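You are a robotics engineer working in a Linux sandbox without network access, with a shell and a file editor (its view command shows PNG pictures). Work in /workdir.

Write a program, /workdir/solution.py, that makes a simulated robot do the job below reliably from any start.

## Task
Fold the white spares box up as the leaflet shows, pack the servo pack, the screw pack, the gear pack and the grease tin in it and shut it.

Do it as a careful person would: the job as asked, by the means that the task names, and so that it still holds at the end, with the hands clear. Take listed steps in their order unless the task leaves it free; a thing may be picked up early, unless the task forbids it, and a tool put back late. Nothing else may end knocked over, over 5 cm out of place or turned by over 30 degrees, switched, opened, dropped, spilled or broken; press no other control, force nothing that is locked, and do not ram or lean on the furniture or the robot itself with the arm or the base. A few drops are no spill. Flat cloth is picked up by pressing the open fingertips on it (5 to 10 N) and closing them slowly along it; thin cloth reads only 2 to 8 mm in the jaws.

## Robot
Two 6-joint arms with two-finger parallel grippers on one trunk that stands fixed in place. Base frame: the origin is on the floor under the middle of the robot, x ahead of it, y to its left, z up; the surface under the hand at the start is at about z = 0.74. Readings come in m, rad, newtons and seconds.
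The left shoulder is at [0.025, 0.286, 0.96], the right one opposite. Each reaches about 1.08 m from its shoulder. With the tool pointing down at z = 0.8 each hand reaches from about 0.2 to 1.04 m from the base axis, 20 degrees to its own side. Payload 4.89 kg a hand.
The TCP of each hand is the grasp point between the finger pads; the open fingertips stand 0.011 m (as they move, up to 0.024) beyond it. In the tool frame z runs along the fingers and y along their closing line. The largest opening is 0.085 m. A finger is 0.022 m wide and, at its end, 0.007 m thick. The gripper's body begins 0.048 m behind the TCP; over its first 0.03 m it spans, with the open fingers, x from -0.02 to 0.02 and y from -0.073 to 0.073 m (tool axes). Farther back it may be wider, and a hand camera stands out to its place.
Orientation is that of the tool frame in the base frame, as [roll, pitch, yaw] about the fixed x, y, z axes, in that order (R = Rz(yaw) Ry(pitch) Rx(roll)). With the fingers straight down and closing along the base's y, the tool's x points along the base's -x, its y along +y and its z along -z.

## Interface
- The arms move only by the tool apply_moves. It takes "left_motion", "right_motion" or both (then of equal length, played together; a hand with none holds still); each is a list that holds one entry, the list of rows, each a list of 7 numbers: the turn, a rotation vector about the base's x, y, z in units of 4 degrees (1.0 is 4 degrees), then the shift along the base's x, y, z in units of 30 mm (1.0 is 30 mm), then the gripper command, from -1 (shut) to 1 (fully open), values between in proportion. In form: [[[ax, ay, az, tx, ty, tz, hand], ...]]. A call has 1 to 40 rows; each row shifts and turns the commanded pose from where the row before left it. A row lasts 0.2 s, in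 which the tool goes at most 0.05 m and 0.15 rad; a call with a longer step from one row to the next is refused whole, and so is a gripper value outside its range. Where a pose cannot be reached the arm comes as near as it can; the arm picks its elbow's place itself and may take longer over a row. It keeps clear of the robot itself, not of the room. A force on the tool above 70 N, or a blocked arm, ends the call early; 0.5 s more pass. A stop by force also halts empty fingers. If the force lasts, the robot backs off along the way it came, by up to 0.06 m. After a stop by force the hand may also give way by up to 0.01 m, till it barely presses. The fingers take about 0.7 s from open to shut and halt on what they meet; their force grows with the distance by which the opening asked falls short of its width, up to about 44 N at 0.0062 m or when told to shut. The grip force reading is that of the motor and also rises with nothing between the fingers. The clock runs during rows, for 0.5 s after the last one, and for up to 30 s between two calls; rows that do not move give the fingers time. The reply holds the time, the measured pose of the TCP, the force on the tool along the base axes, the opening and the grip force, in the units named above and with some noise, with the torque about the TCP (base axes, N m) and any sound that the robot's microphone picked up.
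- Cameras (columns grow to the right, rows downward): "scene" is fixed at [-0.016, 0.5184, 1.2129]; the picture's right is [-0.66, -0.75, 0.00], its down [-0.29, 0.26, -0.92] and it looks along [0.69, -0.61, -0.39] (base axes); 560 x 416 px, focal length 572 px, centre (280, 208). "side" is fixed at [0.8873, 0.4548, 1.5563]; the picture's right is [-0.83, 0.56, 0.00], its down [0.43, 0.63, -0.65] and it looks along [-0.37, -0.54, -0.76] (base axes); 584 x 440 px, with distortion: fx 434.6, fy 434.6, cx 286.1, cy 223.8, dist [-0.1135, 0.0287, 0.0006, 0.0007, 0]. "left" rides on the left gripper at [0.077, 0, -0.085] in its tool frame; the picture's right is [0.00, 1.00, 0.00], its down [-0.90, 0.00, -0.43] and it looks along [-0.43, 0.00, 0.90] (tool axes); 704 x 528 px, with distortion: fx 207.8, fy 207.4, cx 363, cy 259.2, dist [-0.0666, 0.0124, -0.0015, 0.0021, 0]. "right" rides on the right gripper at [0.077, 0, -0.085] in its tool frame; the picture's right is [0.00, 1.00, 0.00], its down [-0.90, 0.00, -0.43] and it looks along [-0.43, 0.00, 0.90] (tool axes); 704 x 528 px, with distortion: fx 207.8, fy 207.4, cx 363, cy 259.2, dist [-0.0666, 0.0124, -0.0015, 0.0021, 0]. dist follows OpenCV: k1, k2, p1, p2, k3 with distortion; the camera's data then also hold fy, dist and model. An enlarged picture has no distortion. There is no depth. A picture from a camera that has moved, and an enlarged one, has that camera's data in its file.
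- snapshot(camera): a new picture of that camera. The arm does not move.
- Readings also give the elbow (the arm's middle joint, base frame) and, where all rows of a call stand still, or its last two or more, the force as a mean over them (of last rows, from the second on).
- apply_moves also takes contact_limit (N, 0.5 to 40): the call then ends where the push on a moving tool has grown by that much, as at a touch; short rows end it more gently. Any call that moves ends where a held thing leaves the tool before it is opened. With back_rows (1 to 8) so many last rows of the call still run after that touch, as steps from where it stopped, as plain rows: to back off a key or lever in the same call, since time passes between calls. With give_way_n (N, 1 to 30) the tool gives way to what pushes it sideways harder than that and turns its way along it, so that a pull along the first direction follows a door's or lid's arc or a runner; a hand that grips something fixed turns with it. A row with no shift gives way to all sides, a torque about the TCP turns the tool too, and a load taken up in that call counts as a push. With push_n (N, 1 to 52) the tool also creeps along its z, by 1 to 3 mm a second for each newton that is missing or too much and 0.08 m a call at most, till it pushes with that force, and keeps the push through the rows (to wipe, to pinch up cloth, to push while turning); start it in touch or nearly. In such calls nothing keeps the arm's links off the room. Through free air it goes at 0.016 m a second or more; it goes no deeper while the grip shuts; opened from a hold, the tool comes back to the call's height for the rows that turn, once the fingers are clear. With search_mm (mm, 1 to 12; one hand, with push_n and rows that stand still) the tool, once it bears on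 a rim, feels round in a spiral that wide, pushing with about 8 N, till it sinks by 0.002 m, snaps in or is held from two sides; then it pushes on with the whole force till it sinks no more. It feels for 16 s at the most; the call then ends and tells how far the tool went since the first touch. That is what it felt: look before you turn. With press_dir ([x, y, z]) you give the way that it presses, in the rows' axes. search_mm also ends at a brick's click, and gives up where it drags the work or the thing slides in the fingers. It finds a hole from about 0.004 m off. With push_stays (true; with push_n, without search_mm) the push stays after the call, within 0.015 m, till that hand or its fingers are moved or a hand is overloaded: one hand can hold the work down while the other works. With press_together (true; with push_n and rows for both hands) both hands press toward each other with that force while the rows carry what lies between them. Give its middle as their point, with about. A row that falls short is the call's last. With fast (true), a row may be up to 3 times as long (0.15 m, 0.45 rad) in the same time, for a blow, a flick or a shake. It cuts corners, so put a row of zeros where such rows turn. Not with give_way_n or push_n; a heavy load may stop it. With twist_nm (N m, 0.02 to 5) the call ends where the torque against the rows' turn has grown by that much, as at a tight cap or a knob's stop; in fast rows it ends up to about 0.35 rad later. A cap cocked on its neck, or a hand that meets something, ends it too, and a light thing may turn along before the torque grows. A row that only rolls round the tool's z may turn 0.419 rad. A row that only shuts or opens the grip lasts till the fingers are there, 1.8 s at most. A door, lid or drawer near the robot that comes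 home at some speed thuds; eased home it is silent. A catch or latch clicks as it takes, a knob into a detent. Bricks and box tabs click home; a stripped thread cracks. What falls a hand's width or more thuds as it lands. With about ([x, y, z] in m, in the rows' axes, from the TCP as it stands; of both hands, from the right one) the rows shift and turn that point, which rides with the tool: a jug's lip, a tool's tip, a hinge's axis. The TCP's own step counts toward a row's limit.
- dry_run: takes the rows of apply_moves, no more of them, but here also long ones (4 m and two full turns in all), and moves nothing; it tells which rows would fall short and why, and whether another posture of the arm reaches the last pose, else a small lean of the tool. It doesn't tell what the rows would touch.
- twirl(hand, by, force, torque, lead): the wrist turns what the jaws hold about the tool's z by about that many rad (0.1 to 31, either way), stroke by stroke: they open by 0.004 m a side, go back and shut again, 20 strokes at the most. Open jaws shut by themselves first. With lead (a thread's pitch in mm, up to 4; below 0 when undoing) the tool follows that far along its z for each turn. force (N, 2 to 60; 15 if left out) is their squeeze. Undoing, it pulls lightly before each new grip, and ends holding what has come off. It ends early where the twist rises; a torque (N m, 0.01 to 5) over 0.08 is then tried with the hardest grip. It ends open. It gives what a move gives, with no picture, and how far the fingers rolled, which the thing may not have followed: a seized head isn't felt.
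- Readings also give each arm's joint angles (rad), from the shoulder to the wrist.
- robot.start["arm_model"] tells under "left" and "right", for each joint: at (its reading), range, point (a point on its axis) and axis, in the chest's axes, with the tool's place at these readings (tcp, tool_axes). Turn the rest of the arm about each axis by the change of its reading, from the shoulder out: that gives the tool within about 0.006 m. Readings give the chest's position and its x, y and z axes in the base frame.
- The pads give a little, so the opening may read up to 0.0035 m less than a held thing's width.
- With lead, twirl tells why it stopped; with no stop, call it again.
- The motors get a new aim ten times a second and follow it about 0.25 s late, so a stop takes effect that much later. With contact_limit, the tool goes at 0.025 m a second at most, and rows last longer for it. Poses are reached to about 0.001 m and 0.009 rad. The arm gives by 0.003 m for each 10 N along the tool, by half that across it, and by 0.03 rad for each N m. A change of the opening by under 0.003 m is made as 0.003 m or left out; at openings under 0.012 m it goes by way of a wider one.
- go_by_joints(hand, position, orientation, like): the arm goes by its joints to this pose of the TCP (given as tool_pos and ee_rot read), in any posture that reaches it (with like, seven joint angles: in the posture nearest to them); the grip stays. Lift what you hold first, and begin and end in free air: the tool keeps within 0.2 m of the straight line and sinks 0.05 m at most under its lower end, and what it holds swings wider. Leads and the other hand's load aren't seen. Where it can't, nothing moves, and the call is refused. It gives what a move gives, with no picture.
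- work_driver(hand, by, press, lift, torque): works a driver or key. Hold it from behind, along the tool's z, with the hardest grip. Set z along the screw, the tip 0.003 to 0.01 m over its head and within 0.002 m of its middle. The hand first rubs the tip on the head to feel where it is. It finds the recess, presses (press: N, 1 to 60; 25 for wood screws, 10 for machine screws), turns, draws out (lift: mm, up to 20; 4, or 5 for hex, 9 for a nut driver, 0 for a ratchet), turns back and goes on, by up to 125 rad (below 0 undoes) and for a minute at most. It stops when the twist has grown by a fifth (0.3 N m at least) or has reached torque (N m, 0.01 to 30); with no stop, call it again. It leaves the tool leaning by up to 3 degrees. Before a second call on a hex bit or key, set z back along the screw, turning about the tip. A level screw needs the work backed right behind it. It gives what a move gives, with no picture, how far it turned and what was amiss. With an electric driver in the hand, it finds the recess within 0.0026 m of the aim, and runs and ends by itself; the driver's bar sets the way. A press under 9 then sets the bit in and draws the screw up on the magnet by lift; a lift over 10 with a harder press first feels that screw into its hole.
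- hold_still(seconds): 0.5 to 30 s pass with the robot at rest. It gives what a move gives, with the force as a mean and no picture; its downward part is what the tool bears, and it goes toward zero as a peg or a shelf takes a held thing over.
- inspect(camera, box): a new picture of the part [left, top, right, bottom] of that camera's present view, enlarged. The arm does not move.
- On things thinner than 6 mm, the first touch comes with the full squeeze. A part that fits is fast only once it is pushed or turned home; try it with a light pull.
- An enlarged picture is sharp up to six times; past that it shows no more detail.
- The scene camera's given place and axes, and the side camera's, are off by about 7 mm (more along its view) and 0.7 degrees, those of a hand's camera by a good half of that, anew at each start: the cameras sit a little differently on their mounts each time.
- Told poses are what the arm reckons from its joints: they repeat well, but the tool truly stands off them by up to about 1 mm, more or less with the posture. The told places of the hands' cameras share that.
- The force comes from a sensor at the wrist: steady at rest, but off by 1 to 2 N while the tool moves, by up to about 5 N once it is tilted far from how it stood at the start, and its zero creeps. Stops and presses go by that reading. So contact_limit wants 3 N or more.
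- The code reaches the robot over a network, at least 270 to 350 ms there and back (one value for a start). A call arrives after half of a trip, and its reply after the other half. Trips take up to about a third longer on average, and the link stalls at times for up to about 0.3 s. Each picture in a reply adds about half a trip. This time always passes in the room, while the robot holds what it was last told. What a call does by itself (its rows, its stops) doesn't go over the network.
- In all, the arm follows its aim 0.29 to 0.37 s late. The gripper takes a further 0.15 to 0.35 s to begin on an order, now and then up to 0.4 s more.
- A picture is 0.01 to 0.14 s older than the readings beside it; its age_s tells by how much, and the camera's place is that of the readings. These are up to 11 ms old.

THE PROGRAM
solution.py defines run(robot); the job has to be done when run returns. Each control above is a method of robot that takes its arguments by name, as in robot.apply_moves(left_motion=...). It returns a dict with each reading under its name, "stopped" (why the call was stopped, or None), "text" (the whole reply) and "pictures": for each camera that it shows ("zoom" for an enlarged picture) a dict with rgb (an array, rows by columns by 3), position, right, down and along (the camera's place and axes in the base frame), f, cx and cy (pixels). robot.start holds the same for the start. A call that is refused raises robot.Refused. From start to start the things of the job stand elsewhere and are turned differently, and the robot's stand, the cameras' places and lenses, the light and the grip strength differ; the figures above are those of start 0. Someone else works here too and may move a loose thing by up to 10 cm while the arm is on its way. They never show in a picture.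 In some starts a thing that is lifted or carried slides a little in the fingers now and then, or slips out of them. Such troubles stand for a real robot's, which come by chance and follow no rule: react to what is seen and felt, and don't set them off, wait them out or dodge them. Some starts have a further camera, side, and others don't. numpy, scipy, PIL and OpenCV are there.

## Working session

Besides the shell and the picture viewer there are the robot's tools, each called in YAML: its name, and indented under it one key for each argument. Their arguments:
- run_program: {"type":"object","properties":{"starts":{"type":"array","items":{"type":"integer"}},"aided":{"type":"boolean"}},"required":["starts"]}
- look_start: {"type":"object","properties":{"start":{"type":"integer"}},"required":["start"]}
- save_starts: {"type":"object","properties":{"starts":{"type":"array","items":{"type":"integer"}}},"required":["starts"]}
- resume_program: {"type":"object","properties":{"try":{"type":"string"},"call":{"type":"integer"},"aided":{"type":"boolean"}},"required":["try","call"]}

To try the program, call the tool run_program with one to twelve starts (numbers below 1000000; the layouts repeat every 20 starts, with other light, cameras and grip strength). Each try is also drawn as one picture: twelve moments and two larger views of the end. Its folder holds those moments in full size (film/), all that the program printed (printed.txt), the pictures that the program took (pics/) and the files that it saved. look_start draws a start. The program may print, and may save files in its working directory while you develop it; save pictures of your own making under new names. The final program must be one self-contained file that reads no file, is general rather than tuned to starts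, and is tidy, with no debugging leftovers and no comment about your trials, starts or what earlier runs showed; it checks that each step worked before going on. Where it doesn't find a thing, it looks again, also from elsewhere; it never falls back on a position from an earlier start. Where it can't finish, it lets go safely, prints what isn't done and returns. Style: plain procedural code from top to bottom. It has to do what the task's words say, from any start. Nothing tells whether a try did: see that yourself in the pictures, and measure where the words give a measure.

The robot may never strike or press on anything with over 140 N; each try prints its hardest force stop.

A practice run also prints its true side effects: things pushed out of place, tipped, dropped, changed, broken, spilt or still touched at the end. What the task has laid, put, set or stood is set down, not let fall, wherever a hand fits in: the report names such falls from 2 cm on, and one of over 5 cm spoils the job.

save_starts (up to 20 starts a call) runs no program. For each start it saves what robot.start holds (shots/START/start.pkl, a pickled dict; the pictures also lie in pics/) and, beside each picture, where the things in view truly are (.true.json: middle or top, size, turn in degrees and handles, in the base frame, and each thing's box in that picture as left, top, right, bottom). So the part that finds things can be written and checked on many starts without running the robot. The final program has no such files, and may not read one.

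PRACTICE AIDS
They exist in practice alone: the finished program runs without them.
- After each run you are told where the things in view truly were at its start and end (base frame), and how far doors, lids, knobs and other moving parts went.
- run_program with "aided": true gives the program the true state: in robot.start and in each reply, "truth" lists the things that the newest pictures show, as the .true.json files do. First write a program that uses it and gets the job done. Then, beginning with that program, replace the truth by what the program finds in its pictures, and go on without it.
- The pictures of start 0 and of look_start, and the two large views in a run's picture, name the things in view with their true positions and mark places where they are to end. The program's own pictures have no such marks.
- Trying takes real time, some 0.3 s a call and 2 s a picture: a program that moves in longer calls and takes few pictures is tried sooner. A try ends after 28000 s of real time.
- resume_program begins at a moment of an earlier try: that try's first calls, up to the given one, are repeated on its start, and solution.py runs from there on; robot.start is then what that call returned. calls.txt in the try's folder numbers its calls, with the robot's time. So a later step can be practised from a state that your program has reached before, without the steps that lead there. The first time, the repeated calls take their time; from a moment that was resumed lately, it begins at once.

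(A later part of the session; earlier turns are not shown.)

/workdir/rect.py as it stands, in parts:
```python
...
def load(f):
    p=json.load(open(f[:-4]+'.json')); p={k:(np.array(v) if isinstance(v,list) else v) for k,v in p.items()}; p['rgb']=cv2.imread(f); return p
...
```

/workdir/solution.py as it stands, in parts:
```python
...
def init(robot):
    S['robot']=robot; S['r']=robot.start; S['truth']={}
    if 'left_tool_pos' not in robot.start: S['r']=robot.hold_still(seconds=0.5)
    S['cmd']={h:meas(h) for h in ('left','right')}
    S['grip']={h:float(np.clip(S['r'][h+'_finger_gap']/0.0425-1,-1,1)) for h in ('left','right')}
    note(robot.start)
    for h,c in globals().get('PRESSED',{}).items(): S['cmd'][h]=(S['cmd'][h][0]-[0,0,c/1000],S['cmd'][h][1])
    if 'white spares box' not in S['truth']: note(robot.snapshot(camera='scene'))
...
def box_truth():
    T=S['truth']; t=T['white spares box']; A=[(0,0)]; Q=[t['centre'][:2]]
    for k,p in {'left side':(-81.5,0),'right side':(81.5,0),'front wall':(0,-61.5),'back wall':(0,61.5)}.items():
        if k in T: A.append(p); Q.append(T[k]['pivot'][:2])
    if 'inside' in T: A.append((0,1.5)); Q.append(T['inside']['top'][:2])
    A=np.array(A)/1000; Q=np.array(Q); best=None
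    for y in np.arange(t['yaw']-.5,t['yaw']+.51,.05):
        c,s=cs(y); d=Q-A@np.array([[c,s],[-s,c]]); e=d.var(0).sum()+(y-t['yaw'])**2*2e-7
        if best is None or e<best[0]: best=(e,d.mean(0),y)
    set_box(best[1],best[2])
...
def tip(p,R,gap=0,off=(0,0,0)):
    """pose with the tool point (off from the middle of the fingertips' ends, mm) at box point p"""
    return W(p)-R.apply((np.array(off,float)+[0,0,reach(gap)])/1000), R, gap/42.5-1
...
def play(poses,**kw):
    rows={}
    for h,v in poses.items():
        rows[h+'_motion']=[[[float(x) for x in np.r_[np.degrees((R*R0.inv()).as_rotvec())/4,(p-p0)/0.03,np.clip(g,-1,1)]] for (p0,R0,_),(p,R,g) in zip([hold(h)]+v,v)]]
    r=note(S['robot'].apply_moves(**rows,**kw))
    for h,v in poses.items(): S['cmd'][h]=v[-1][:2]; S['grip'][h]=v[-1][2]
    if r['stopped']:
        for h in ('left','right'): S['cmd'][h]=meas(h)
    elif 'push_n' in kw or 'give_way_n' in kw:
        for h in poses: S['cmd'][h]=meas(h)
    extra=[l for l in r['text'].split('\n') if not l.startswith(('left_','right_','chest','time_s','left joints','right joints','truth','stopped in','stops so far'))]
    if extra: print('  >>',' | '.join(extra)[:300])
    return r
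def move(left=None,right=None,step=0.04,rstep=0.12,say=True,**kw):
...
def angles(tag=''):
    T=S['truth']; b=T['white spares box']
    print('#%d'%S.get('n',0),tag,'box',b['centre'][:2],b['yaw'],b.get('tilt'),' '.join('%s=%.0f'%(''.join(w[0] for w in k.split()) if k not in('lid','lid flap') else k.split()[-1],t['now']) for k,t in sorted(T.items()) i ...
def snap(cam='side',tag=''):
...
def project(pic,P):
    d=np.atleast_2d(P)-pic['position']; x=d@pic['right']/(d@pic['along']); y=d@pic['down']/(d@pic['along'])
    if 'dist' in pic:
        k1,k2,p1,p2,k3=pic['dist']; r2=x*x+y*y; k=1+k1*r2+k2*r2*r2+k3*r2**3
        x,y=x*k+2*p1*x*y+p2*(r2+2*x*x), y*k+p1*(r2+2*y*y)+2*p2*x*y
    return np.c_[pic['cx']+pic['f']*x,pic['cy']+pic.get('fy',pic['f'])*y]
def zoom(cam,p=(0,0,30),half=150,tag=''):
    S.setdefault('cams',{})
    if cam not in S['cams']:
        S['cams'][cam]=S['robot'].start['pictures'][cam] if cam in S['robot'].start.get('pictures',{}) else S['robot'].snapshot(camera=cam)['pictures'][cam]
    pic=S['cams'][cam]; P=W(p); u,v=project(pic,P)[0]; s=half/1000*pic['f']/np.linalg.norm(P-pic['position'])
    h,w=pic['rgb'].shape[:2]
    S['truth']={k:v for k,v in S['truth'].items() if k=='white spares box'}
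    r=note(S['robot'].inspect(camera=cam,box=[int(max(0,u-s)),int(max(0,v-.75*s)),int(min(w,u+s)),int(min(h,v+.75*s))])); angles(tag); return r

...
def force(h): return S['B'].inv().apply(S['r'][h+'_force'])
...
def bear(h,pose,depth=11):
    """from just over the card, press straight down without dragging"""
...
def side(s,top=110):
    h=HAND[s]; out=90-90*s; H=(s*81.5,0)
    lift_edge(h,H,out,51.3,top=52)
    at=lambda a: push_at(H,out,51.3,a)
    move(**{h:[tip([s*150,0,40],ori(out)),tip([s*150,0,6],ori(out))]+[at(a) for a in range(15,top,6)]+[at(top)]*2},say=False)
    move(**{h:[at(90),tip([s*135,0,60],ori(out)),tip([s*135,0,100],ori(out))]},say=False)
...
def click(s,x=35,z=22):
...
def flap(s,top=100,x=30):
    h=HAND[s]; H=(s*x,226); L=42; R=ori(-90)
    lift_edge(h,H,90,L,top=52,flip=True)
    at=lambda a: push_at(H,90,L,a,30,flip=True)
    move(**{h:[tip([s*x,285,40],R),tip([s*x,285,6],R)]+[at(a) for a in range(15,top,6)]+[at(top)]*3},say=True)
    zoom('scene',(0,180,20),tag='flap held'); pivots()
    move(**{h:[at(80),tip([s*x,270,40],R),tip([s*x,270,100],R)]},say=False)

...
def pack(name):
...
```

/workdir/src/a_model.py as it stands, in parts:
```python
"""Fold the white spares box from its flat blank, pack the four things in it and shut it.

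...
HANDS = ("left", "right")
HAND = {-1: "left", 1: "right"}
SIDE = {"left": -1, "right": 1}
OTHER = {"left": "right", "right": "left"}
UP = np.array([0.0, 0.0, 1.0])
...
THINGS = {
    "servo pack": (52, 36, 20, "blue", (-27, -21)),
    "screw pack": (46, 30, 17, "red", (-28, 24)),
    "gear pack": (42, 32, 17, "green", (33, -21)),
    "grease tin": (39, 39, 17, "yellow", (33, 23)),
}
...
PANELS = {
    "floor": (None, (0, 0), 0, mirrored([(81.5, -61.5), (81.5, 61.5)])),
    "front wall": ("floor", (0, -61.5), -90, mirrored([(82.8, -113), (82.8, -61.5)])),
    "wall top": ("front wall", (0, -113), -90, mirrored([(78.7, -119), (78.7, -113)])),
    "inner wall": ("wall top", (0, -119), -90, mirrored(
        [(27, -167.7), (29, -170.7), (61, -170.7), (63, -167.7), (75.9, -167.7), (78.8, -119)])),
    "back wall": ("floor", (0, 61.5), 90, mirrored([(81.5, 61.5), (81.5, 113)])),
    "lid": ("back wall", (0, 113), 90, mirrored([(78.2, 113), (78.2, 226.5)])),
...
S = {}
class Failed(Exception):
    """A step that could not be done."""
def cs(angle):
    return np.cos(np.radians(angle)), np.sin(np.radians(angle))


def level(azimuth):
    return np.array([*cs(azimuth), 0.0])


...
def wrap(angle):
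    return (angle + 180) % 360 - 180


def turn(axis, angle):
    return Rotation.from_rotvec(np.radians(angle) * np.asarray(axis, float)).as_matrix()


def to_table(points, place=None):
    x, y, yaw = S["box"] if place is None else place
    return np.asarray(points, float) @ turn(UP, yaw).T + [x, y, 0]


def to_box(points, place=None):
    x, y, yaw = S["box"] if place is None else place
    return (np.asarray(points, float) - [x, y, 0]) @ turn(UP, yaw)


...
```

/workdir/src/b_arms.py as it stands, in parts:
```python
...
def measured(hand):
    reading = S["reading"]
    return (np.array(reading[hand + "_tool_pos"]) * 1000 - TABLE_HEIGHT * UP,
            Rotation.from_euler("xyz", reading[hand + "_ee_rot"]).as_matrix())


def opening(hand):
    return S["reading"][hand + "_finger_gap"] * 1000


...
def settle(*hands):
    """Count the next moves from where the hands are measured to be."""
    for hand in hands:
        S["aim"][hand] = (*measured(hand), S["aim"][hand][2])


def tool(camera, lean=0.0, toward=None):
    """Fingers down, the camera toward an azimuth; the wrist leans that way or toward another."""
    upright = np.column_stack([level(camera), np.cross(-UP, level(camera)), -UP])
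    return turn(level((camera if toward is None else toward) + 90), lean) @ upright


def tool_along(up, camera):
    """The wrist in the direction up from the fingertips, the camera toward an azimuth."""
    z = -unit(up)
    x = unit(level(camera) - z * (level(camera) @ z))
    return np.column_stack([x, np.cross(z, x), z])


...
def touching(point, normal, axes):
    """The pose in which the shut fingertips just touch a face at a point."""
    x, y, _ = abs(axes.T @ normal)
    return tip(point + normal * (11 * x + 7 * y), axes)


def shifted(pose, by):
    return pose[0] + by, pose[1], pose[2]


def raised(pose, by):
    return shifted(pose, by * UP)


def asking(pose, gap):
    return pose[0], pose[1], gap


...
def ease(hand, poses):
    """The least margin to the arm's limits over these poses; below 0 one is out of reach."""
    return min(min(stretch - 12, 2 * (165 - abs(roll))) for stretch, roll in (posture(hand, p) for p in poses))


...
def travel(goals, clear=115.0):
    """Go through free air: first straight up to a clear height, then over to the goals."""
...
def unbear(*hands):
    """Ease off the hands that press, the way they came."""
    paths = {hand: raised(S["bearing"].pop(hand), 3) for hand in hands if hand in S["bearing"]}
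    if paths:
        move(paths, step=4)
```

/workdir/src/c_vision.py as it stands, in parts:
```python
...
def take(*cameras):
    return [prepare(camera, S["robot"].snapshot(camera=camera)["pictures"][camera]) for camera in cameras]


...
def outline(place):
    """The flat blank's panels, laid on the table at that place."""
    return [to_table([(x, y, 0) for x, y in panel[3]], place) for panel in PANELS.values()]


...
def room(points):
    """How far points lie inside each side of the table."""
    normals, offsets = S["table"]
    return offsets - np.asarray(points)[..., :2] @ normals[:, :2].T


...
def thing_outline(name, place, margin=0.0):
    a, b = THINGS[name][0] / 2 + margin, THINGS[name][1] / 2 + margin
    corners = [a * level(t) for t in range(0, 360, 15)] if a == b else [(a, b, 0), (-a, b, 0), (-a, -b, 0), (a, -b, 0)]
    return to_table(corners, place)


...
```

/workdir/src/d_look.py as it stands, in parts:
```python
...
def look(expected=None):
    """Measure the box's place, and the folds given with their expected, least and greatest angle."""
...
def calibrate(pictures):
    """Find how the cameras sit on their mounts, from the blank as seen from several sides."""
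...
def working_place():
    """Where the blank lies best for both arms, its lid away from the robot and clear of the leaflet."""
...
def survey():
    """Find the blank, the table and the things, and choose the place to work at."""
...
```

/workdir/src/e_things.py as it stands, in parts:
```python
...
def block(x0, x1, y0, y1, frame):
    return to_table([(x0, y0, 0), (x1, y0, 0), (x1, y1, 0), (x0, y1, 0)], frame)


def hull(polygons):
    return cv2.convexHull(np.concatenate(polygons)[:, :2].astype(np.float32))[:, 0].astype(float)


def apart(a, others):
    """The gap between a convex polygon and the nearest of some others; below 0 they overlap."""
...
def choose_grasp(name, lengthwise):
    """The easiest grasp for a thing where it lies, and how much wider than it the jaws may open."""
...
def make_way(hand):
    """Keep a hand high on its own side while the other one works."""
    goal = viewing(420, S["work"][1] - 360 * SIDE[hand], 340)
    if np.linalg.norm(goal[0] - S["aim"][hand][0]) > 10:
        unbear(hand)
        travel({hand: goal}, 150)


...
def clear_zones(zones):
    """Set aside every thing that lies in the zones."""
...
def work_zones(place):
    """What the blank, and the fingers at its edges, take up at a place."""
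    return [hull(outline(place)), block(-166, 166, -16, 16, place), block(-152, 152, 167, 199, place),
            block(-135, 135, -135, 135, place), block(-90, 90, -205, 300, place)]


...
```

```bash
cd /workdir; sed -i 's/(-27, -21)/(-29, -21)/; s/(-28, 24)/(-30, 24)/' src/a_model.py
cat > src/f_fold.py <<'E'


# ---------------------------------------------------------------- folding

def outward(s):
    return 90 - 90 * s


def press(hand, point, axes, edge=(11, 0)):
    """Hold the card down on the table with the shut fingertips."""
    height = 3 if edge[0] else 6
    travel({hand: tip((*point, 110), axes, edge=edge)}, S["clear"])
    move({hand: tip((*point, height + 4), axes, edge=edge)})
    if bear(hand, tip((*point, height), axes, edge=edge)) < 10:
        raise Failed("the card is not felt under the hand")


def at_edge(crease, out, distance, height, facing=1):
    """The upright fingers' flat side at a distance from a crease; facing -1 has the camera inward."""
    return tip(np.array([*crease, height]) + distance * level(out), tool(out if facing > 0 else out - 180), edge=(-11 * facing, 0))


def lift_edge(hand, crease, out, length, top, bite, facing=1):
    """Raise a flat panel: the fingers push lightly on its cut edge and take it up by friction."""
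    travel({hand: at_edge(crease, out, length + 7, 90, facing)}, S["clear"])
    move({hand: [at_edge(crease, out, length + 7, 8, facing)] * 2})
    settle(hand)
    free = force(hand)
    low = -1.5 if room(to_table(np.array([*crease, 0]) + length * level(out))).min() > 0 else -4.0
    move({hand: [at_edge(crease, out, length + 6, low, facing)] + [at_edge(crease, out, length - 4, low, facing)] * 2}, step=3)
    way = turn(UP, S["box"][2]) @ level(out)
    short = (measured(hand)[0] - at_edge(crease, out, length, low, facing)[0]) @ way
    felt = (force(hand) - free) @ way
    if felt > 2.5:
        move({hand: [at_edge(crease, out, short + length * cs(a)[0] - bite, low + (length + 1) * cs(a)[1], facing)
                     for a in range(0, top + 1, 4)]})
    dbg("  edge off %.1f felt %.1f end %.1f" % (short, felt, (force(hand) - free) @ way))  #D
    return felt > 2.5 and (force(hand) - free) @ way > 2.5


def against(crease, out, length, angle, reach, facing=1, lean=0.0):
    """The fingers pushing a raised panel to an angle: on its edge up to upright, then on its face."""
    c, s = cs(angle)
    if angle <= 90:
        return at_edge(crease, out, length * c + 1.5 * s, min(reach - 3, max(3, length * s - 10)), facing)
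    point = np.array([*crease, 1.5 + reach * s - 1.5 * c]) + (reach * c + 1.5 * s) * level(out)
    return tip(point, tool(out if facing > 0 else out - 180, lean), edge=(-11 * facing, 0))


def fold_panel(hand, name, crease, out, length, top, bite, facing=1):
    """Lift a panel, get behind it and push it over to an angle, so that its crease keeps some of it."""
    reach = 35 if length > 50 else 31
    if S["folds"][name] < 12:
        if not lift_edge(hand, crease, out, length, 52, bite, facing):
            move({hand: shifted(S["aim"][hand], turn(UP, S["box"][2]) @ level(out) * 8)}, step=4)
            return
    else:
        travel({hand: at_edge(crease, out, length + 17, 90, facing)}, S["clear"])
    path = [at_edge(crease, out, length + 17, z, facing) for z in (40, 6)]
    angles = [*range(15, top, 6), *[top] * 6, *range(top, 80, -15)]
    path += [against(crease, out, length, a, reach, facing, np.clip(min((a - 110) / 2, 178 - a), 0, 10)) for a in angles]
    move({hand: path + [at_edge(crease, out, length, z, facing) for z in (55, 100)]})


def side_hands(sides):
    """The side to lift, the hand for it, and where and how the other hand holds the floor down."""
    options = []
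    for s in sides:
        for hand in HANDS:
            lifts = [at_edge((81.5 * s, 0), outward(s), d, z) for d, z in ((68, 0), (58, 90), (-12, 35))]
            for twist in (0, 30, -30, 60, -60, 90, -90):
                way = outward(-s) + twist
                point, axes = (-42 * s, 30 * cs(way)[1]), tool(way, 25)
                holds = [tip((*point, z), axes, edge=(11, 0)) for z in (0, 110)]
                uncrossed = SIDE[hand] * (holds[0][0] - 242 * holds[0][1][:, 2] - lifts[2][0])[1]
                options.append((min(ease(hand, lifts), ease(OTHER[hand], holds), uncrossed - 60, 40) - 0.1 * abs(twist), s, hand, point, axes))
    return max(options, key=lambda option: option[0])[1:]


def raise_side(sides):
    """Stand one of these sides up, and tell which."""
    for bite in (4, 4.5, 5.5, 3.5):
        s, hand, point, axes = side_hands(sides)
        sides = [s]
        press(OTHER[hand], point, axes)
        fold_panel(hand, ("side", s), (81.5 * s, 0), outward(s), 51.3, 110, bite)
        look({("side", s): (60, 0, 90)})
        if S["folds"]["side", s] > 45:
            return s
    raise Failed("a side could not be raised")


def slide_path(start, goal):
    """Places of the blank on its way: first its middle is brought over, then it is turned about that."""
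    a, b = to_table((0, 49, 0), start), to_table((0, 49, 0), goal)
    spin = wrap(goal[2] - start[2])
    stations = [(a + (b - a) * k, start[2]) for k in np.linspace(0, 1, 2 + int(np.linalg.norm(b - a) / 12))]
    stations += [(b, start[2] + spin * k) for k in np.linspace(0, 1, 2 + int(abs(spin) / 4))]
    return [np.array([*(middle - 49 * level(yaw + 90))[:2], yaw]) for middle, yaw in stations]


def off_place():
    return np.hypot(*(S["box"] - S["work"])[:2]) > 9 or abs(wrap(S["box"][2] - S["work"][2])) > 4


def slide_blank(s):
    """Take the blank by its raised side and slide it to the working place."""
    for _ in range(5):
        if not off_place():
            return
        path = [place for place in slide_path(S["box"], S["work"]) if abs(place[2] - S["box"][2]) < 92]
        options = [(hand, camera) for hand in HANDS for camera in (90, -90)]
        margins = [ease(hand, [tip((81.5 * s, 0, z), tool(camera), frame=place) for place in path for z in (26, 110)])
                   for hand, camera in options]
        hand, camera = options[np.argmax(margins)]
        make_way(OTHER[hand])
        travel({hand: tip((94 * s, 0, 100), tool(camera), 66)})
        move({hand: [tip((94 * s, 0, 100), tool(camera), 66)] * 2 + [tip((94 * s, 0, 26), tool(camera), 66)]})
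        move({hand: [tip(((78.5 + max(gap, 3) / 2 + 1.5) * s, 0, 26), tool(camera), gap) for gap in (58, 50, 42, 34, 26, 18, 10, 0, 0, 0, 0)]
              [1:]}, step=3)
        dbg("  pinched", opening(hand), force(hand))  #D
        if move({hand: [tip((81.5 * s, 0, 26.5), tool(camera), frame=place) for place in path]}, carrying=True):
            S["box"] = path[-1]
        position, axes, _ = S["aim"][hand]
        S["box"] = np.array([*(position - 81.5 * s * level(np.degrees(np.arctan2(axes[1, 0], axes[0, 0])) - camera))[:2],
                             np.degrees(np.arctan2(axes[1, 0], axes[0, 0])) - camera])
        move({hand: [tip(((80 + gap / 2.4) * s, 0, 26), tool(camera), gap) for gap in (12, 20, 28, 36, 44, 52, 52)]
              + [tip((102 * s, 0, 100), tool(camera), 52)]})
        look({("side", s): (60, 30, 90)})
    if off_place():
        raise Failed("the blank could not be slid to the working place")


def at_side(s, angle, lean, off=1.5):
    c, sn = cs(angle)
    return tip((s * (81.5 + 38 * c + off * sn), 0, 1.5 + 38 * sn - off * c), tool(outward(s), lean), edge=(-11, 0))


def push_sides(top, lean, wait=0):
    """Push both sides in together, each hand balancing the other."""
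    first = min(S["folds"]["side", s] for s in HAND) - 8
    travel({hand: raised(at_side(s, first, lean, 12), 70) for s, hand in HAND.items()})
    angles = [*np.arange(first, top, 5), *[top] * 4]
    move({hand: [at_side(s, first, lean, 12)] + [at_side(s, a, lean) for a in angles] for s, hand in HAND.items()})
    if wait:
        S["reading"] = S["robot"].hold_still(seconds=wait)
    move({hand: [at_side(s, a, lean) for a in np.arange(top, 68, -8)] + [raised(at_side(s, 68, lean, 4), z) for z in (0, 70)]
          for s, hand in HAND.items()})


def set_sides():
    """Crease both sides far past upright, so that they stay upright."""
    for top in (158, 163, 167):
        push_sides(top, 20, 15)
        look({("side", s): (85, 50, 100) for s in HAND})
        if min(S["folds"]["side", s] for s in HAND) > 81:
            return
    raise Failed("the sides do not stay up")


def at_ear(s, e, angle, off=1.5):
    """The fingertips behind an ear that is folded to an angle, near its lower edge."""
    up = np.array([s * cs(88)[0], 0, cs(88)[1]])
    inward, along = np.array([-s * cs(88)[1], 0, cs(88)[0]]), np.array([0, e, 0.0])
    c, sn = cs(angle)
    normal = sn * along - c * inward
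    point = [s * 81.5, e * 58.8, 1.5] + 12 * up + 40 * (c * along + sn * inward) + off * normal
    return touching(point, normal, tool_along(up * cs(16)[0] + normal * cs(16)[1], outward(s)))


def fold_ears(s):
    """Fold in both ears of a side."""
    hand, ends = HAND[s], [1, -1]
    for top in (155, 160, 165):
        press(OTHER[hand], (-40 * s, 0), tool(outward(-s), 25))
        for e in ends:
            travel({hand: raised(at_ear(s, e, -24, 14), 70)}, 85)
            angles = [*range(-20, top, 5), *[top] * 6, *range(top, 80, -15)]
            move({hand: [at_ear(s, e, -24, 12)] + [at_ear(s, e, a) for a in angles] + [raised(at_ear(s, e, 76, 6), z) for z in (0, 70)]})
        look({("ear", s, e): (84, -20, 100) for e in ends})
        ends = [e for e in ends if S["folds"]["ear", s, e] < 65]
        if not ends:
            return
    raise Failed("an ear does not stay in")


def astride(outer, height, gap, x=0, s=1, ask=None):
    """The jaws across the front wall, the outer finger's pad at Y = outer."""
    return tip((x, outer + gap / 2, height), tool(outward(s)), gap, ask=ask)


def on_front_arc(angle):
    """The jaws holding the inner wall upright over the front wall at an angle."""
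    (c, s), (ct, st) = cs(angle), cs(60 + angle / 3)
    return astride(-61.5 - 51.5 * c - 6 * ct, 27.8 + 51.5 * s + 6 * st - min(4, angle / 8), 0)


def raise_front(bite):
    """Lift the inner wall, take it in the jaws and stand the front wall up by it."""
    if S["folds"]["wall top"] + S["folds"]["inner wall"] < 15:
        if not lift_edge("right", (0, -116), -90, 51.7, 64, bite):
            move({"right": shifted(S["aim"]["right"], turn(UP, S["box"][2]) @ [0, -8, 0])}, step=4)
            return False
        move({"right": tip((0, -185, 55), tool(-90))})
    travel({"right": astride(-185, 75, 70)}, 75)
    move({"right": astride(-172, 8, 70)})
    move({"right": [astride(-160, 12, 70), astride(-145, 25, 70), astride(-130, 32, 60), astride(-117.5, 33, 40)]}, step=6)
    move({"right": [astride(-117.5, 33, gap) for gap in (32, 24, 16, 10, 4)] + [astride(-116, 33, 0)] * 3})
    dbg("  pinched", opening("right")); dbg_state("pinched")  #D
    held = opening("right") > 0.8
    if held:
        move({"right": [on_front_arc(a) for a in [*range(0, 91, 5), *[90] * 5, 70, 55]]})
    wide = asking(S["aim"]["right"], 42)
    move({"right": [wide, wide, raised(wide, 55)]}, step=10)
    return held


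def over_top(angle):
    """The right fingertips on the inner wall, turned inward by an angle from upright."""
    c, s = cs(angle)
    normal = np.array([0, -c, s])
    return touching([48, -58.5 + 40 * s, 54 + 40 * c] + 1.5 * normal, normal, tool(0, 12))


def roll_inner_wall():
    """Push the inner wall over the ears and down, and squeeze it against the front wall."""
    travel({"right": tip((48, -150, 120), tool(0, 12))}, 120)
    move({"right": tip((48, -150, 75), tool(0, 12))})
    move({"right": [tip((48, -90, 78), tool(0, 12))] + [over_top(a) for a in range(30, 141, 5)]}, step=6)
    dbg_state("over")  #D
    unbear("left")
    travel({"left": astride(-85, 110, 72, -35, -1)}, 110)
    move({"left": [astride(-85, 110, 72, -35, -1), astride(-85, 22, 72, -35, -1)]})
    move({"left": [astride(-63.5, 22, 54, -35, -1), astride(-63.5, 9, 54, -35, -1)]}, step=3)
    move({"left": [astride(-63.3, 9, gap, -35, -1) for gap in range(51, 26, -3) for _ in range(2)]})
    dbg_state("27")  #D
    travel({"right": tip((45, -58, 100), tool(0, 10))}, 100)
    move({"left": [astride(-63.2, 9, gap, -35, -1) for gap in (23, 19, 15)] + [astride(-63.1, 9, 9, -35, -1, ask=0)] * 4})
    dbg("  squeezed", opening("left")); dbg_state("squeezed")  #D


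def click_tabs():
    """With the roll squeezed shut, press on its top and ease the jaws, so that the tabs drop in their slots."""
    S["clicks"] = 0
    for x, depth in ((45, 12), (35, 16), (55, 16)):
        move({"right": [tip((x, -58, 63), tool(0, 10))] * 2})
        settle("right")
        bear("right", tip((x, -58, 57), tool(0, 10)), depth)
        for gap in (0, 11):
            move({"left": [astride(-63, 10, 9, -35, -1, ask=gap)] * 5})
        dbg("  clicks", S["clicks"]); dbg_state("click")  #D
        unbear("right")
        if S["clicks"] >= 2:
            break
        move({"left": [astride(-63, 10, 9, -35, -1, ask=0)] * 4})
    move({"left": [astride(-72, 10, 27, -35, -1)] * 3})
    return S["clicks"] >= 2


def fold_front():
    """Front wall up, wall top over, inner wall down until its tabs click."""
    for bite in (3.5, 4.5, 5.5, None):
        if bite is None:
            raise Failed("the front wall could not be raised")
        press("left", (-20, 28), tool(180, 25, 90), edge=(0, 0))
        if raise_front(bite):
            break
        look({"inner wall": (0, 0, 70)})
    dbg_state("front up")  #D
    roll_inner_wall()
    clicked = click_tabs()
    S["folds"].update({"front wall": 90, "wall top": 83, "inner wall": 97, ("ear", -1, -1): 90, ("ear", 1, -1): 90, ("side", -1): 89, ("side", 1): 89})
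    look()
    if not clicked:
        raise Failed("the tabs did not click home")


def fold_wing(s):
    """Crease a wing of the lid so that it stands a little past upright."""
    for bite in (4, 4.5, 5.5, 3.5):
        press(HAND[-s], (-20 * s, 180), tool(outward(-s), 25))
        fold_panel(HAND[s], ("wing", s), (76.6 * s, 183), outward(s), 43.7, 174, bite)
        look({("wing", s): (95, 0, 110)})
        if S["folds"]["wing", s] > 86:
            return
    raise Failed("a wing of the lid does not stay up")


def fold_flap():
    """Crease the flap of the lid."""
    for bite in (4, 4.5, 5.5, 3.5):
        press("left", (-35, 170), tool(180, 25))
        fold_panel("right", "flap", (30, 226.3), 90, 42.3, 100, bite, facing=-1)
        look({"flap": (48, 0, 80)})
        if S["folds"]["flap"] > 38:
            return
    raise Failed("the flap of the lid could not be creased")


def rocked(pose, angle):
    """A pose carried along as the box is tipped back about its rear crease and drawn forward."""
    swing, pivot = turn(level(S["box"][2]), -angle), to_table((0, 61.5, 1.5))
    draw = turn(UP, S["box"][2]) @ [0, -120 * angle / 88, 0.5 * min(angle, 1)]
    return pivot + swing @ (pose[0] - pivot) + draw, swing @ pose[1], pose[2]


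def fold_back_wall():
    """Crease the back wall by tipping the box onto it, the lid lying on the table."""
    for _ in range(3):
        make_way("right")
        travel({"left": astride(-73.5, 100, 30, -10, -1)})
        grip = astride(-63, 25, 9, -10, -1, ask=0)
        move({"left": [astride(-73.5, z, 30, -10, -1) for z in (100, 25)] + [grip] * 4})
        if 6 < opening("left") < 13:
            move({"left": [rocked(grip, a) for a in [*range(0, 89, 4), *[88] * 8, *range(84, -1, -4)]]}, carrying=True)
        move({"left": [asking(S["aim"]["left"], 30)] * 3})
        look({"back wall": (38, 0, 60)})
        if S["folds"]["back wall"] > 30:
            return
    raise Failed("the back wall could not be creased")
E
cat > src/g_shut.py <<'E'


# ---------------------------------------------------------------- shutting

def on_cover(wall, lid, distance, flap=0.0, down_flap=0.0):
    """A point of the lid's outer face, or of its flap's, and the outward normal there."""
    def way(angle):
        return np.array([0, *cs(angle)])

    normal = way(wall + lid + flap - 90)
    point = [0, 61.5, 1.5] + 51.5 * way(wall) + distance * way(wall + lid) + down_flap * way(wall + lid + flap)
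    return point + 1.5 * normal, normal


def behind(y, z, lean, toward=90):
    """The right fingertips' front edge at a point of the box's middle plane, the wrist leaning back."""
    return tip((0, y, z), tool(0, lean, toward), edge=(0, 7))


def before(y, z, lean):
    """The left fingertips' far edge at a point of the box's middle plane, the wrist leaning forward."""
    return tip((0, y, z), tool(-90, lean), edge=(-11, 0))


def at_corner(wall, off=0.0):
    """The right fingers against the corner between lid and flap."""
    (_, y, z), _ = on_cover(wall, 0, 114)
    lap, lean = np.interp(wall, [38, 76], [22, 12]), np.interp(wall, [38, 76], [15, 29])
    return behind(y - lap * cs(lean)[1] + off, z - lap * cs(lean)[0], lean)


def at_lid(wall, lid, distance, lean, off):
    point, normal = on_cover(wall, lid, distance)
    return behind(*(point + off * normal)[1:], lean)


def at_flap(lid, flap, off=0.0):
    point, normal = on_cover(90, lid, 113, flap, 27)
    lean = np.interp(90 + lid + flap, [190, 265], [2, 8])
    return tip(point + off * normal, tool_along([-0.1, -np.tan(np.radians(lean)), 1], -90), edge=(-11, 0))


def swing_lid_over():
    """The right hand brings back wall and lid up and over, the left keeps the box from sliding."""
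    first = int(S["folds"]["back wall"]) - 2
    travel({"left": before(-85, 115, 35), "right": raised(at_corner(first, 25), 90)}, 175)
    move({"left": before(-75, 49, 35), "right": at_corner(first, 22)})
    settle(*HANDS)
    move({"left": before(-62.5, 46, 36)}, step=5)
    path = [at_corner(wall) for wall in range(first, 77, 4)]
    path += [at_lid(76, 0, distance, np.interp(distance, [45, 100], [38, 31]), -1) for distance in range(100, 44, -11)]
    path += [at_lid(wall, 0, 45, 38, -2) for wall in range(76, 91, 2)]
    move({"right": path + [at_lid(90, lid, 45, np.interp(lid, [0, 60], [38, 25]), -2.5) for lid in range(0, 58, 3)]})
    dbg_state("57")  #D


def tuck_flap():
    """The left hand bends the flap in and leads it down behind the front wall."""
    move({"left": [before(-75, 46, 36), before(-130, 60, 30), before(-130, 150, 10), at_flap(55, 48, 30)]})
    settle("left")
    move({"left": [at_flap(55, 48, 10), at_flap(56, 50), at_flap(58, 56), at_flap(60, 62), at_flap(62, 70)]}, step=5)
    move({"right": [at_lid(90, 57, 45, 25, 12), behind(75, 75, 30), behind(72, 46, 30), behind(61, 46, 30)]}, step=10)
    dbg_state("behind")  #D
    move({"left": [at_flap(62 + (flap - 70) / 17, flap, -2 * (flap - 70) / 33) for flap in range(70, 104, 3)]})
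    dbg_state("flap")  #D
    move({"left": [at_flap(lid, 103 - (lid - 64) / 3, -2) for lid in range(64, 77)]})
    move({"left": raised(S["aim"]["left"], -4)}, step=2)
    dbg("  in", force("left")); dbg_state("in")  #D


def press_lid():
    """The right hand takes over on top of the lid, the left comes away and presses its front edge flush."""
    move({"right": [behind(70, 46, 30), behind(70, 80, 30), behind(8, 90, 28, 70)]}, step=10)
    move({"right": behind(8, 72, 28, 70)}, step=3)
    dbg_state("held")  #D
    away = turn(UP, S["box"][2])
    move({"left": [shifted(S["aim"]["left"], away @ [0, y, z]) for y, z in ((0, 5), (-4, 8), (-20, 12), (-30, 50))]}, step=3)
    move({"right": behind(8, 58, 28, 70)}, step=2)
    dbg("  58", force("right")); dbg_state("58")  #D
    move({"left": [before(-44, 95, 0), before(-44, 62, 0)]})
    move({"left": before(-44, 52, 0)}, step=2)
    dbg("  flush", force("left"))  #D
    move({"left": before(-70, 130, 0), "right": behind(30, 130, 28, 70)}, step=10)


def shut_lid():
    S["clear"] = 175.0
    look()
    swing_lid_over()
    tuck_flap()
    press_lid()
    S["folds"].update({"back wall": 89, "lid": 92, "flap": 88, ("wing", -1): 92, ("wing", 1): 92, ("ear", -1, 1): 90, ("ear", 1, 1): 90})
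    look({"lid": (92, 0, 95)})
    if S["folds"]["lid"] < 86:
        raise Failed("the lid is not shut")
E
cat > src/h_run.py <<'E'


# ---------------------------------------------------------------- the job

def let_go():
    """Set down what is carried, open the jaws a little and lift both hands clear."""
    settle(*HANDS)
    if S["carrying"]:
        hand = S["carrying"]
        move({hand: raised(S["aim"][hand], 25 - S["aim"][hand][0][2])}, step=5, contact_limit=8)
    move({hand: [asking(S["aim"][hand], min(85, opening(hand) + 10))] * 3 for hand in HANDS})
    move({hand: raised(S["aim"][hand], max(0.0, 200 - S["aim"][hand][0][2])) for hand in HANDS}, step=15)


def run(robot):
    S.update(robot=robot, reading=robot.start, box=np.zeros(3), folds=dict.fromkeys(PANELS, 0.0), things={}, bearing={},
             mounts={camera: np.zeros(7) for camera in HANDS + ("scene",)}, clicks=0, carrying=None, clear=115.0)
    if dbg_resume(): return  #D
    S["aim"] = {hand: (*measured(hand), opening(hand)) for hand in HANDS}
    try:
        survey()
        job(0)  #D
    except (Failed, robot.Refused) as trouble:
        print("Not done: %s." % trouble)
        dbg_state("failed")  #D
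        try:
            let_go()
        except (Failed, robot.Refused) as trouble:
            print("The hands could not be lifted clear: %s." % trouble)


def first_side():
    first = side_hands(list(HAND))[0]
    swept = [hull(outline(place)) for place in slide_path(S["box"], S["work"])]
    clear_zones(swept + work_zones(S["work"]) + [block(130 * first, 166 * first, -16, 16, S["box"])])
    look()
    raise_side([first])
    S["first"] = first


def second_side():
    calibrate(take(*HANDS))
    raise_side([-S["first"]])


def ears():
    for s in (1, -1):
        fold_ears(s)
    push_sides(93, 10)
    look()


def lid_parts():
    for s in (1, -1):
        fold_wing(s)
    fold_flap()


def packing():
    S["clear"] = 150.0
    for name in THINGS:
        pack(name)


STAGES = [first_side, lambda: slide_blank(S["first"]), second_side, set_sides, ears, fold_front, lid_parts, fold_back_wall, packing, shut_lid]
E
cat > src/z_debug.py <<'E'


import pickle, base64, zlib, time
np.set_printoptions(precision=1, suppress=True, linewidth=200)
DBG = {"calls": 0, "truth": {}}
STOP = globals().get("STOP", 99)
SHORT = {"front wall": "fw", "wall top": "wt", "inner wall": "iw", "back wall": "bw", "lid": "lid", "flap": "flap"}
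for s, n in ((-1, "l"), (1, "r")):
    SHORT["side", s] = n + "s"; SHORT["wing", s] = n + "lw"; SHORT["ear", s, 1] = n + "be"; SHORT["ear", s, -1] = n + "fe"
def dbg(*a): print(*[round(x, 1) if isinstance(x, float) else x for x in a])
class Spy:
    def __init__(self, robot): self.robot = robot; self.Refused = robot.Refused; self.start = robot.start
    def __getattr__(self, name):
        def call(**kw):
            DBG["calls"] += 1
            r = getattr(self.robot, name)(**kw)
            for t in r.get("truth") or []: DBG["truth"][t["name"].replace("white spares box ", "")] = t
            return r
        return call
def dbg_reply(r):
    extra = [l for l in r["text"].split("\n") if not l.startswith(("left_", "right_", "chest", "time_s", "truth", "stopped in", "stops so far"))]
    if extra: print("  >> #%d" % DBG["calls"], " | ".join(extra)[:250])
def true_folds():
    return {"".join(w[0] for w in k.split()) if k not in ("lid", "lid flap") else k.split()[-1]: t["now"] for k, t in DBG["truth"].items() if "now" in t}
def true_box():
    T = DBG["truth"]; t = T.get("white spares box")
    if not t: return None
    A = [(0, 0)]; Q = [t["centre"][:2]]
    for k, p in {"left side": (-81.5, 0), "right side": (81.5, 0), "front wall": (0, -61.5), "back wall": (0, 61.5)}.items():
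        if k in T: A.append(p); Q.append(T[k]["pivot"][:2])
    if "inside" in T: A.append((0, 1.5)); Q.append(T["inside"]["top"][:2])
    A = np.array(A); Q = np.array(Q) * 1000; best = None
    for y in np.arange(t["yaw"] - .5, t["yaw"] + .51, .05):
        c, s = cs(y); d = Q - A @ np.array([[c, s], [-s, c]]); e = d.var(0).sum() + (y - t["yaw"]) ** 2 * 0.2
        if best is None or e < best[0]: best = (e, np.r_[d.mean(0), y])
    return best[1]
def dbg_look(seen, searching):
    T = true_folds(); b = true_box()
    e = "" if b is None else "err %s" % np.r_[to_box([*b[:2], 0])[:2], wrap(b[2] - S["box"][2])]
    print("#%d look" % DBG["calls"], S["box"], "%.2f" % seen, "searched" if searching else "", e,
          " ".join("%s=%.0f%s" % (SHORT[k], v, "(%.0f)" % T[SHORT[k]] if SHORT[k] in T else "") for k, v in S["folds"].items() if v != 0))
    DBG["truth"] = {}
def dbg_state(tag):
    if not globals().get("SNAP", True): return
    DBG["truth"] = {}
    cam = "side" if "side" in DBG.get("cams", {}) and tag in ("over", "27", "squeezed", "click") else "scene"
    pic = DBG["cams"][cam]; P = to_table((0, 0, 40)) / 1000 + [0, 0, .74]; d = P - pic["position"]; z = d @ pic["along"]
    u, v, s = pic["cx"] + pic["f"] * (d @ pic["right"]) / z, pic["cy"] + pic["f"] * (d @ pic["down"]) / z, 0.17 * pic["f"] / z
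    h, w = pic["shape"]
    S["robot"].inspect(camera=cam, box=[int(max(0, u - s)), int(max(0, v - .75 * s)), int(min(w, u + s)), int(min(h, v + .75 * s))])
    T = true_folds(); b = true_box()
    e = "" if b is None else "box %s tilt %s" % (np.r_[to_box([*b[:2], 0])[:2], wrap(b[2] - S["box"][2])], DBG["truth"]["white spares box"].get("tilt"))
    print("#%d" % DBG["calls"], tag, e, " ".join("%s=%.0f" % kv for kv in sorted(T.items()) if abs(kv[1]) > 1))
    DBG["truth"] = {}
def dbg_thing(name, place, *more):
    t = DBG["truth"].get(name)
    e = "" if t is None or place is None else "err %s" % np.r_[np.array(t["centre"][:2]) * 1000 - place[:2], (t["yaw"] - place[2] + 90) % 180 - 90]
    print("#%d  thing" % DBG["calls"], name, place, "%.2f" % S.get("score", 0), e, *more)
def dbg_things():
    for n, p in S["things"].items(): dbg_thing(n, p)
def dbg_save(k):
    pickle.dump((k, {a: b for a, b in S.items() if a not in ("robot", "reading", "miss", "edges")}, DBG), open("state_%02d_%03d.pkl" % (k, DBG["calls"]), "wb"))
def job(first):
    for k in range(first, min(STOP, len(STAGES))):
        dbg_save(k); print("== stage", k, "call", DBG["calls"], "t", S["reading"]["time_s"]); STAGES[k]()
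    dbg_save(min(STOP, len(STAGES))); print("DONE t", S["reading"]["time_s"])
def dbg_resume():
    S["robot"] = Spy(S["robot"])
    if "STATE" not in globals():
        DBG["cams"] = {c: {**{k: v for k, v in p.items() if k != "rgb"}, "shape": p["rgb"].shape[:2]} for c, p in S["robot"].start["pictures"].items()}
        return False
    k, state, d = pickle.loads(zlib.decompress(base64.b64decode(STATE))); S.update(state); DBG.update(d)
    if "left_tool_pos" not in S["reading"]: S["reading"] = S["robot"].hold_still(seconds=0.5)
    try: globals().get("TEST", job)(k)
    except (Failed, S["robot"].Refused) as trouble:
        print("Not done: %s." % trouble); dbg_state("failed"); let_go()
    return True
E
cat > build.py <<'E'
#!/usr/bin/env python3
# build.py [final] [state=RUN:STAGE] [stop=N] [extra=file] [snap=0]
import sys,glob,base64,zlib,py_compile
o=dict(a.split('=') if '=' in a else (a,1) for a in sys.argv[1:])
fs=sorted(glob.glob('/workdir/src/[a-y]_*.py')); s=''.join(open(f).read() for f in fs)
if 'final' in o:
    s=''.join(l for l in s.splitlines(True) if not l.rstrip().endswith('#D'))
else:
    if 'stop' in o: s+='\nSTOP=%s\n'%o['stop']
    if 'snap' in o: s+='\nSNAP=%s\n'%o['snap']
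    if 'state' in o:
        r,k=o['state'].split(':'); f=glob.glob('/workdir/runs/%s*/**/state_%02d_*.pkl'%(r,int(k)),recursive=True); assert len(f)==1,f; print(f[0])
        s+='\nSTATE=%r\n'%base64.b64encode(zlib.compress(open(f[0],'rb').read()))
    s+=open('/workdir/src/z_debug.py').read()
    if 'extra' in o: s+=open(o['extra']).read()
open('/workdir/solution.py','w').write(s); py_compile.compile('/workdir/solution.py',doraise=True); print(s.count('\n'),'lines')
E
chmod +x build.py; ./build.py
cat > t.py <<'E'
import pickle,time
exec(open('/workdir/solution.py').read())
L=pickle.load(open('layouts.pkl','rb'))
for i,l in L.items():
    S.update(box=l['box'],table=l['table'],things=dict(l['things']),folds=dict.fromkeys(PANELS,0.))
    S['work']=working_place(); s,hand,pt,ax=side_hands([-1,1])
    lifts=[at_edge((81.5*s,0),outward(s),d,z) for d,z in ((68,0),(58,90),(-12,35))]; holds=[tip((*pt,z),ax,edge=(11,0)) for z in (0,110)]
    zones=[hull(outline(p)) for p in slide_path(S['box'],S['work'])]+work_zones(S['work'])+[block(130*s,166*s,-16,16,S['box'])]
    names=[n[:5] for n,p in S['things'].items() if apart(thing_outline(n,p),zones)<5]
    print(i,S['work'],s,hand,np.array(pt),'ease %.0f %.0f'%(ease(hand,lifts),ease(OTHER[hand],holds)),names,[ (lambda g:(g[0][0][0],*g[0][1:],g[1]) if g[0] else None)(choose_grasp(n,False)) for n in THINGS])
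    S['box']=S['work']
    g=astride(-63,25,9,-10,-1,ask=0)
    print('      rock %.0f flap %.0f lid %.0f %.0f corner %.0f'%(ease('left',[rocked(g,a) for a in range(0,89,4)]),ease('right',[at_edge((30,226),90,60,z,-1) for z in (0,90)]),ease('right',[at_lid(76,0,45,38,-1)]),ease('right',[at_lid(76,0,100,31,-1)]),ease('right',[raised(at_corner(36,25),90)]))) if i in (0,5,12) else None
E
python3 t.py
```

```text
1416 lines
0 [527.  40. -90.] -1 left [42.  0.] ease 213 143 ['gear '] [('l', 0, 0, 22), ('r', 180, 0, 22), ('l', -90, 0, 22), ('r', 90, 0, 22)]
      rock 34 flap 27 lid 28 32 corner -7
1 [527.  40. -90.] 1 left [-42.  26.] ease 297 42 ['servo', 'gear ', 'greas'] [('l', 0, 0, 22), ('r', -90, 0, 22), ('l', 180, 0, 22), ('r', 90, 0, 22)]
2 [512.  40. -90.] -1 left [42.  0.] ease 236 126 ['screw'] [('l', 180, 0, 22), ('r', 90, 0, 22), ('l', 180, 0, 22), ('r', 90, 0, 22)]
3 [527.  40. -90.] -1 left [42.  0.] ease 131 234 ['servo'] [('l', 0, 0, 22), ('r', 90, 0, 22), ('l', 90, 0, 22), ('r', 90, 0, 22)]
4 [527.  40. -90.] -1 left [42.  0.] ease 172 185 ['gear '] [('l', 180, 0, 22), ('r', -90, 0, 22), ('l', 180, 0, 22), ('r', 90, 0, 22)]
5 [548.  40. -90.] -1 left [42.  0.] ease 199 151 ['screw'] [('l', 180, 0, 22), ('r', -90, 0, 22), ('l', 180, 0, 22), ('r', 90, 0, 22)]
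      rock 15 flap 8 lid 11 14 corner -24
6 [527.  40. -90.] -1 left [42.  0.] ease 189 176 [] [('l', -90, 0, 22), ('r', -90, 0, 22), ('l', 90, 0, 22), ('r', 90, 0, 22)]
7 [527.  40. -90.] -1 left [42.  0.] ease 148 215 ['servo', 'gear '] [('l', 90, 0, 22), ('r', 90, 0, 22), ('l', 180, 0, 22), ('r', 90, 0, 22)]
8 [527.  40. -90.] -1 left [42.  0.] ease 245 117 [] [('l', 0, 0, 22), ('r', -90, 0, 22), ('l', 90, 0, 22), ('r', 90, 0, 22)]
9 [527.  40. -90.] -1 left [42.  0.] ease 217 143 ['servo', 'gear '] [('l', 90, 0, 22), ('r', -90, 0, 22), ('l', 180, 0, 22), ('r', 90, 0, 22)]
10 [539.  40. -90.] -1 left [42.  0.] ease 197 156 ['servo', 'gear '] [('l', 0, 0, 22), ('r', -90, 0, 22), ('l', 180, 0, 22), ('r', 90, 0, 22)]
11 [527.  40. -90.] -1 right [42.  0.] ease 112 258 ['servo'] [('l', -90, 0, 22), ('r', 180, 0, 22), ('l', -90, 0, 22), ('r', 90, 0, 22)]
12 [524.  35. -90.] -1 left [42.  0.] ease 248 115 ['servo', 'gear '] [('l', 180, 0, 22), ('r', 90, 20, 22), ('l', -90, 0, 22), ('r', 90, 0, 22)]
      rock 34 flap 32 lid 34 37 corner -2
13 [527.  40. -90.] -1 left [42.  0.] ease 211 145 [] [('l', 180, 0, 22), ('r', 0, 0, 22), ('l', -90, 0, 22), ('r', 90, 0, 22)]
14 [524.  40. -90.] -1 left [42.  0.] ease 160 207 ['servo', 'gear '] [('l', 180, 0, 22), ('r', -90, 0, 22), ('l', 90, 0, 22), ('r', 90, 0, 22)]
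15 [524.  25. -90.] -1 left [42.  0.] ease 255 104 ['servo', 'gear '] [('l', 90, 0, 22), ('r', -90, 0, 22), ('l', 0, 0, 22), ('r', 90, 20, 22)]
16 [527.  40. -90.] -1 left [42.  0.] ease 246 117 ['gear '] [('l', 0, 0, 22), ('r', 0, 0, 22), ('l', -90, 0, 22), ('r', 90, 0, 22)]
17 [527.  40. -90.] -1 right [42.  0.] ease 150 215 ['servo', 'screw', 'gear ', 'greas'] [('l', 90, 0, 22), ('r', -90, 0, 22), ('l', 180, 0, 22), ('r', 90, 0, 22)]
18 [527.  40. -90.] -1 left [42.  0.] ease 127 226 ['screw', 'greas'] [('l', 90, 0, 22), ('r', 180, 0, 22), ('l', -90, 0, 22), ('r', 90, 0, 22)]
19 [524.  40. -90.] -1 left [42.  0.] ease 192 164 [] [('l', 180, 0, 22), ('r', 180, 0, 22), ('l', 180, 0, 22), ('r', 90, 0, 22)]
```

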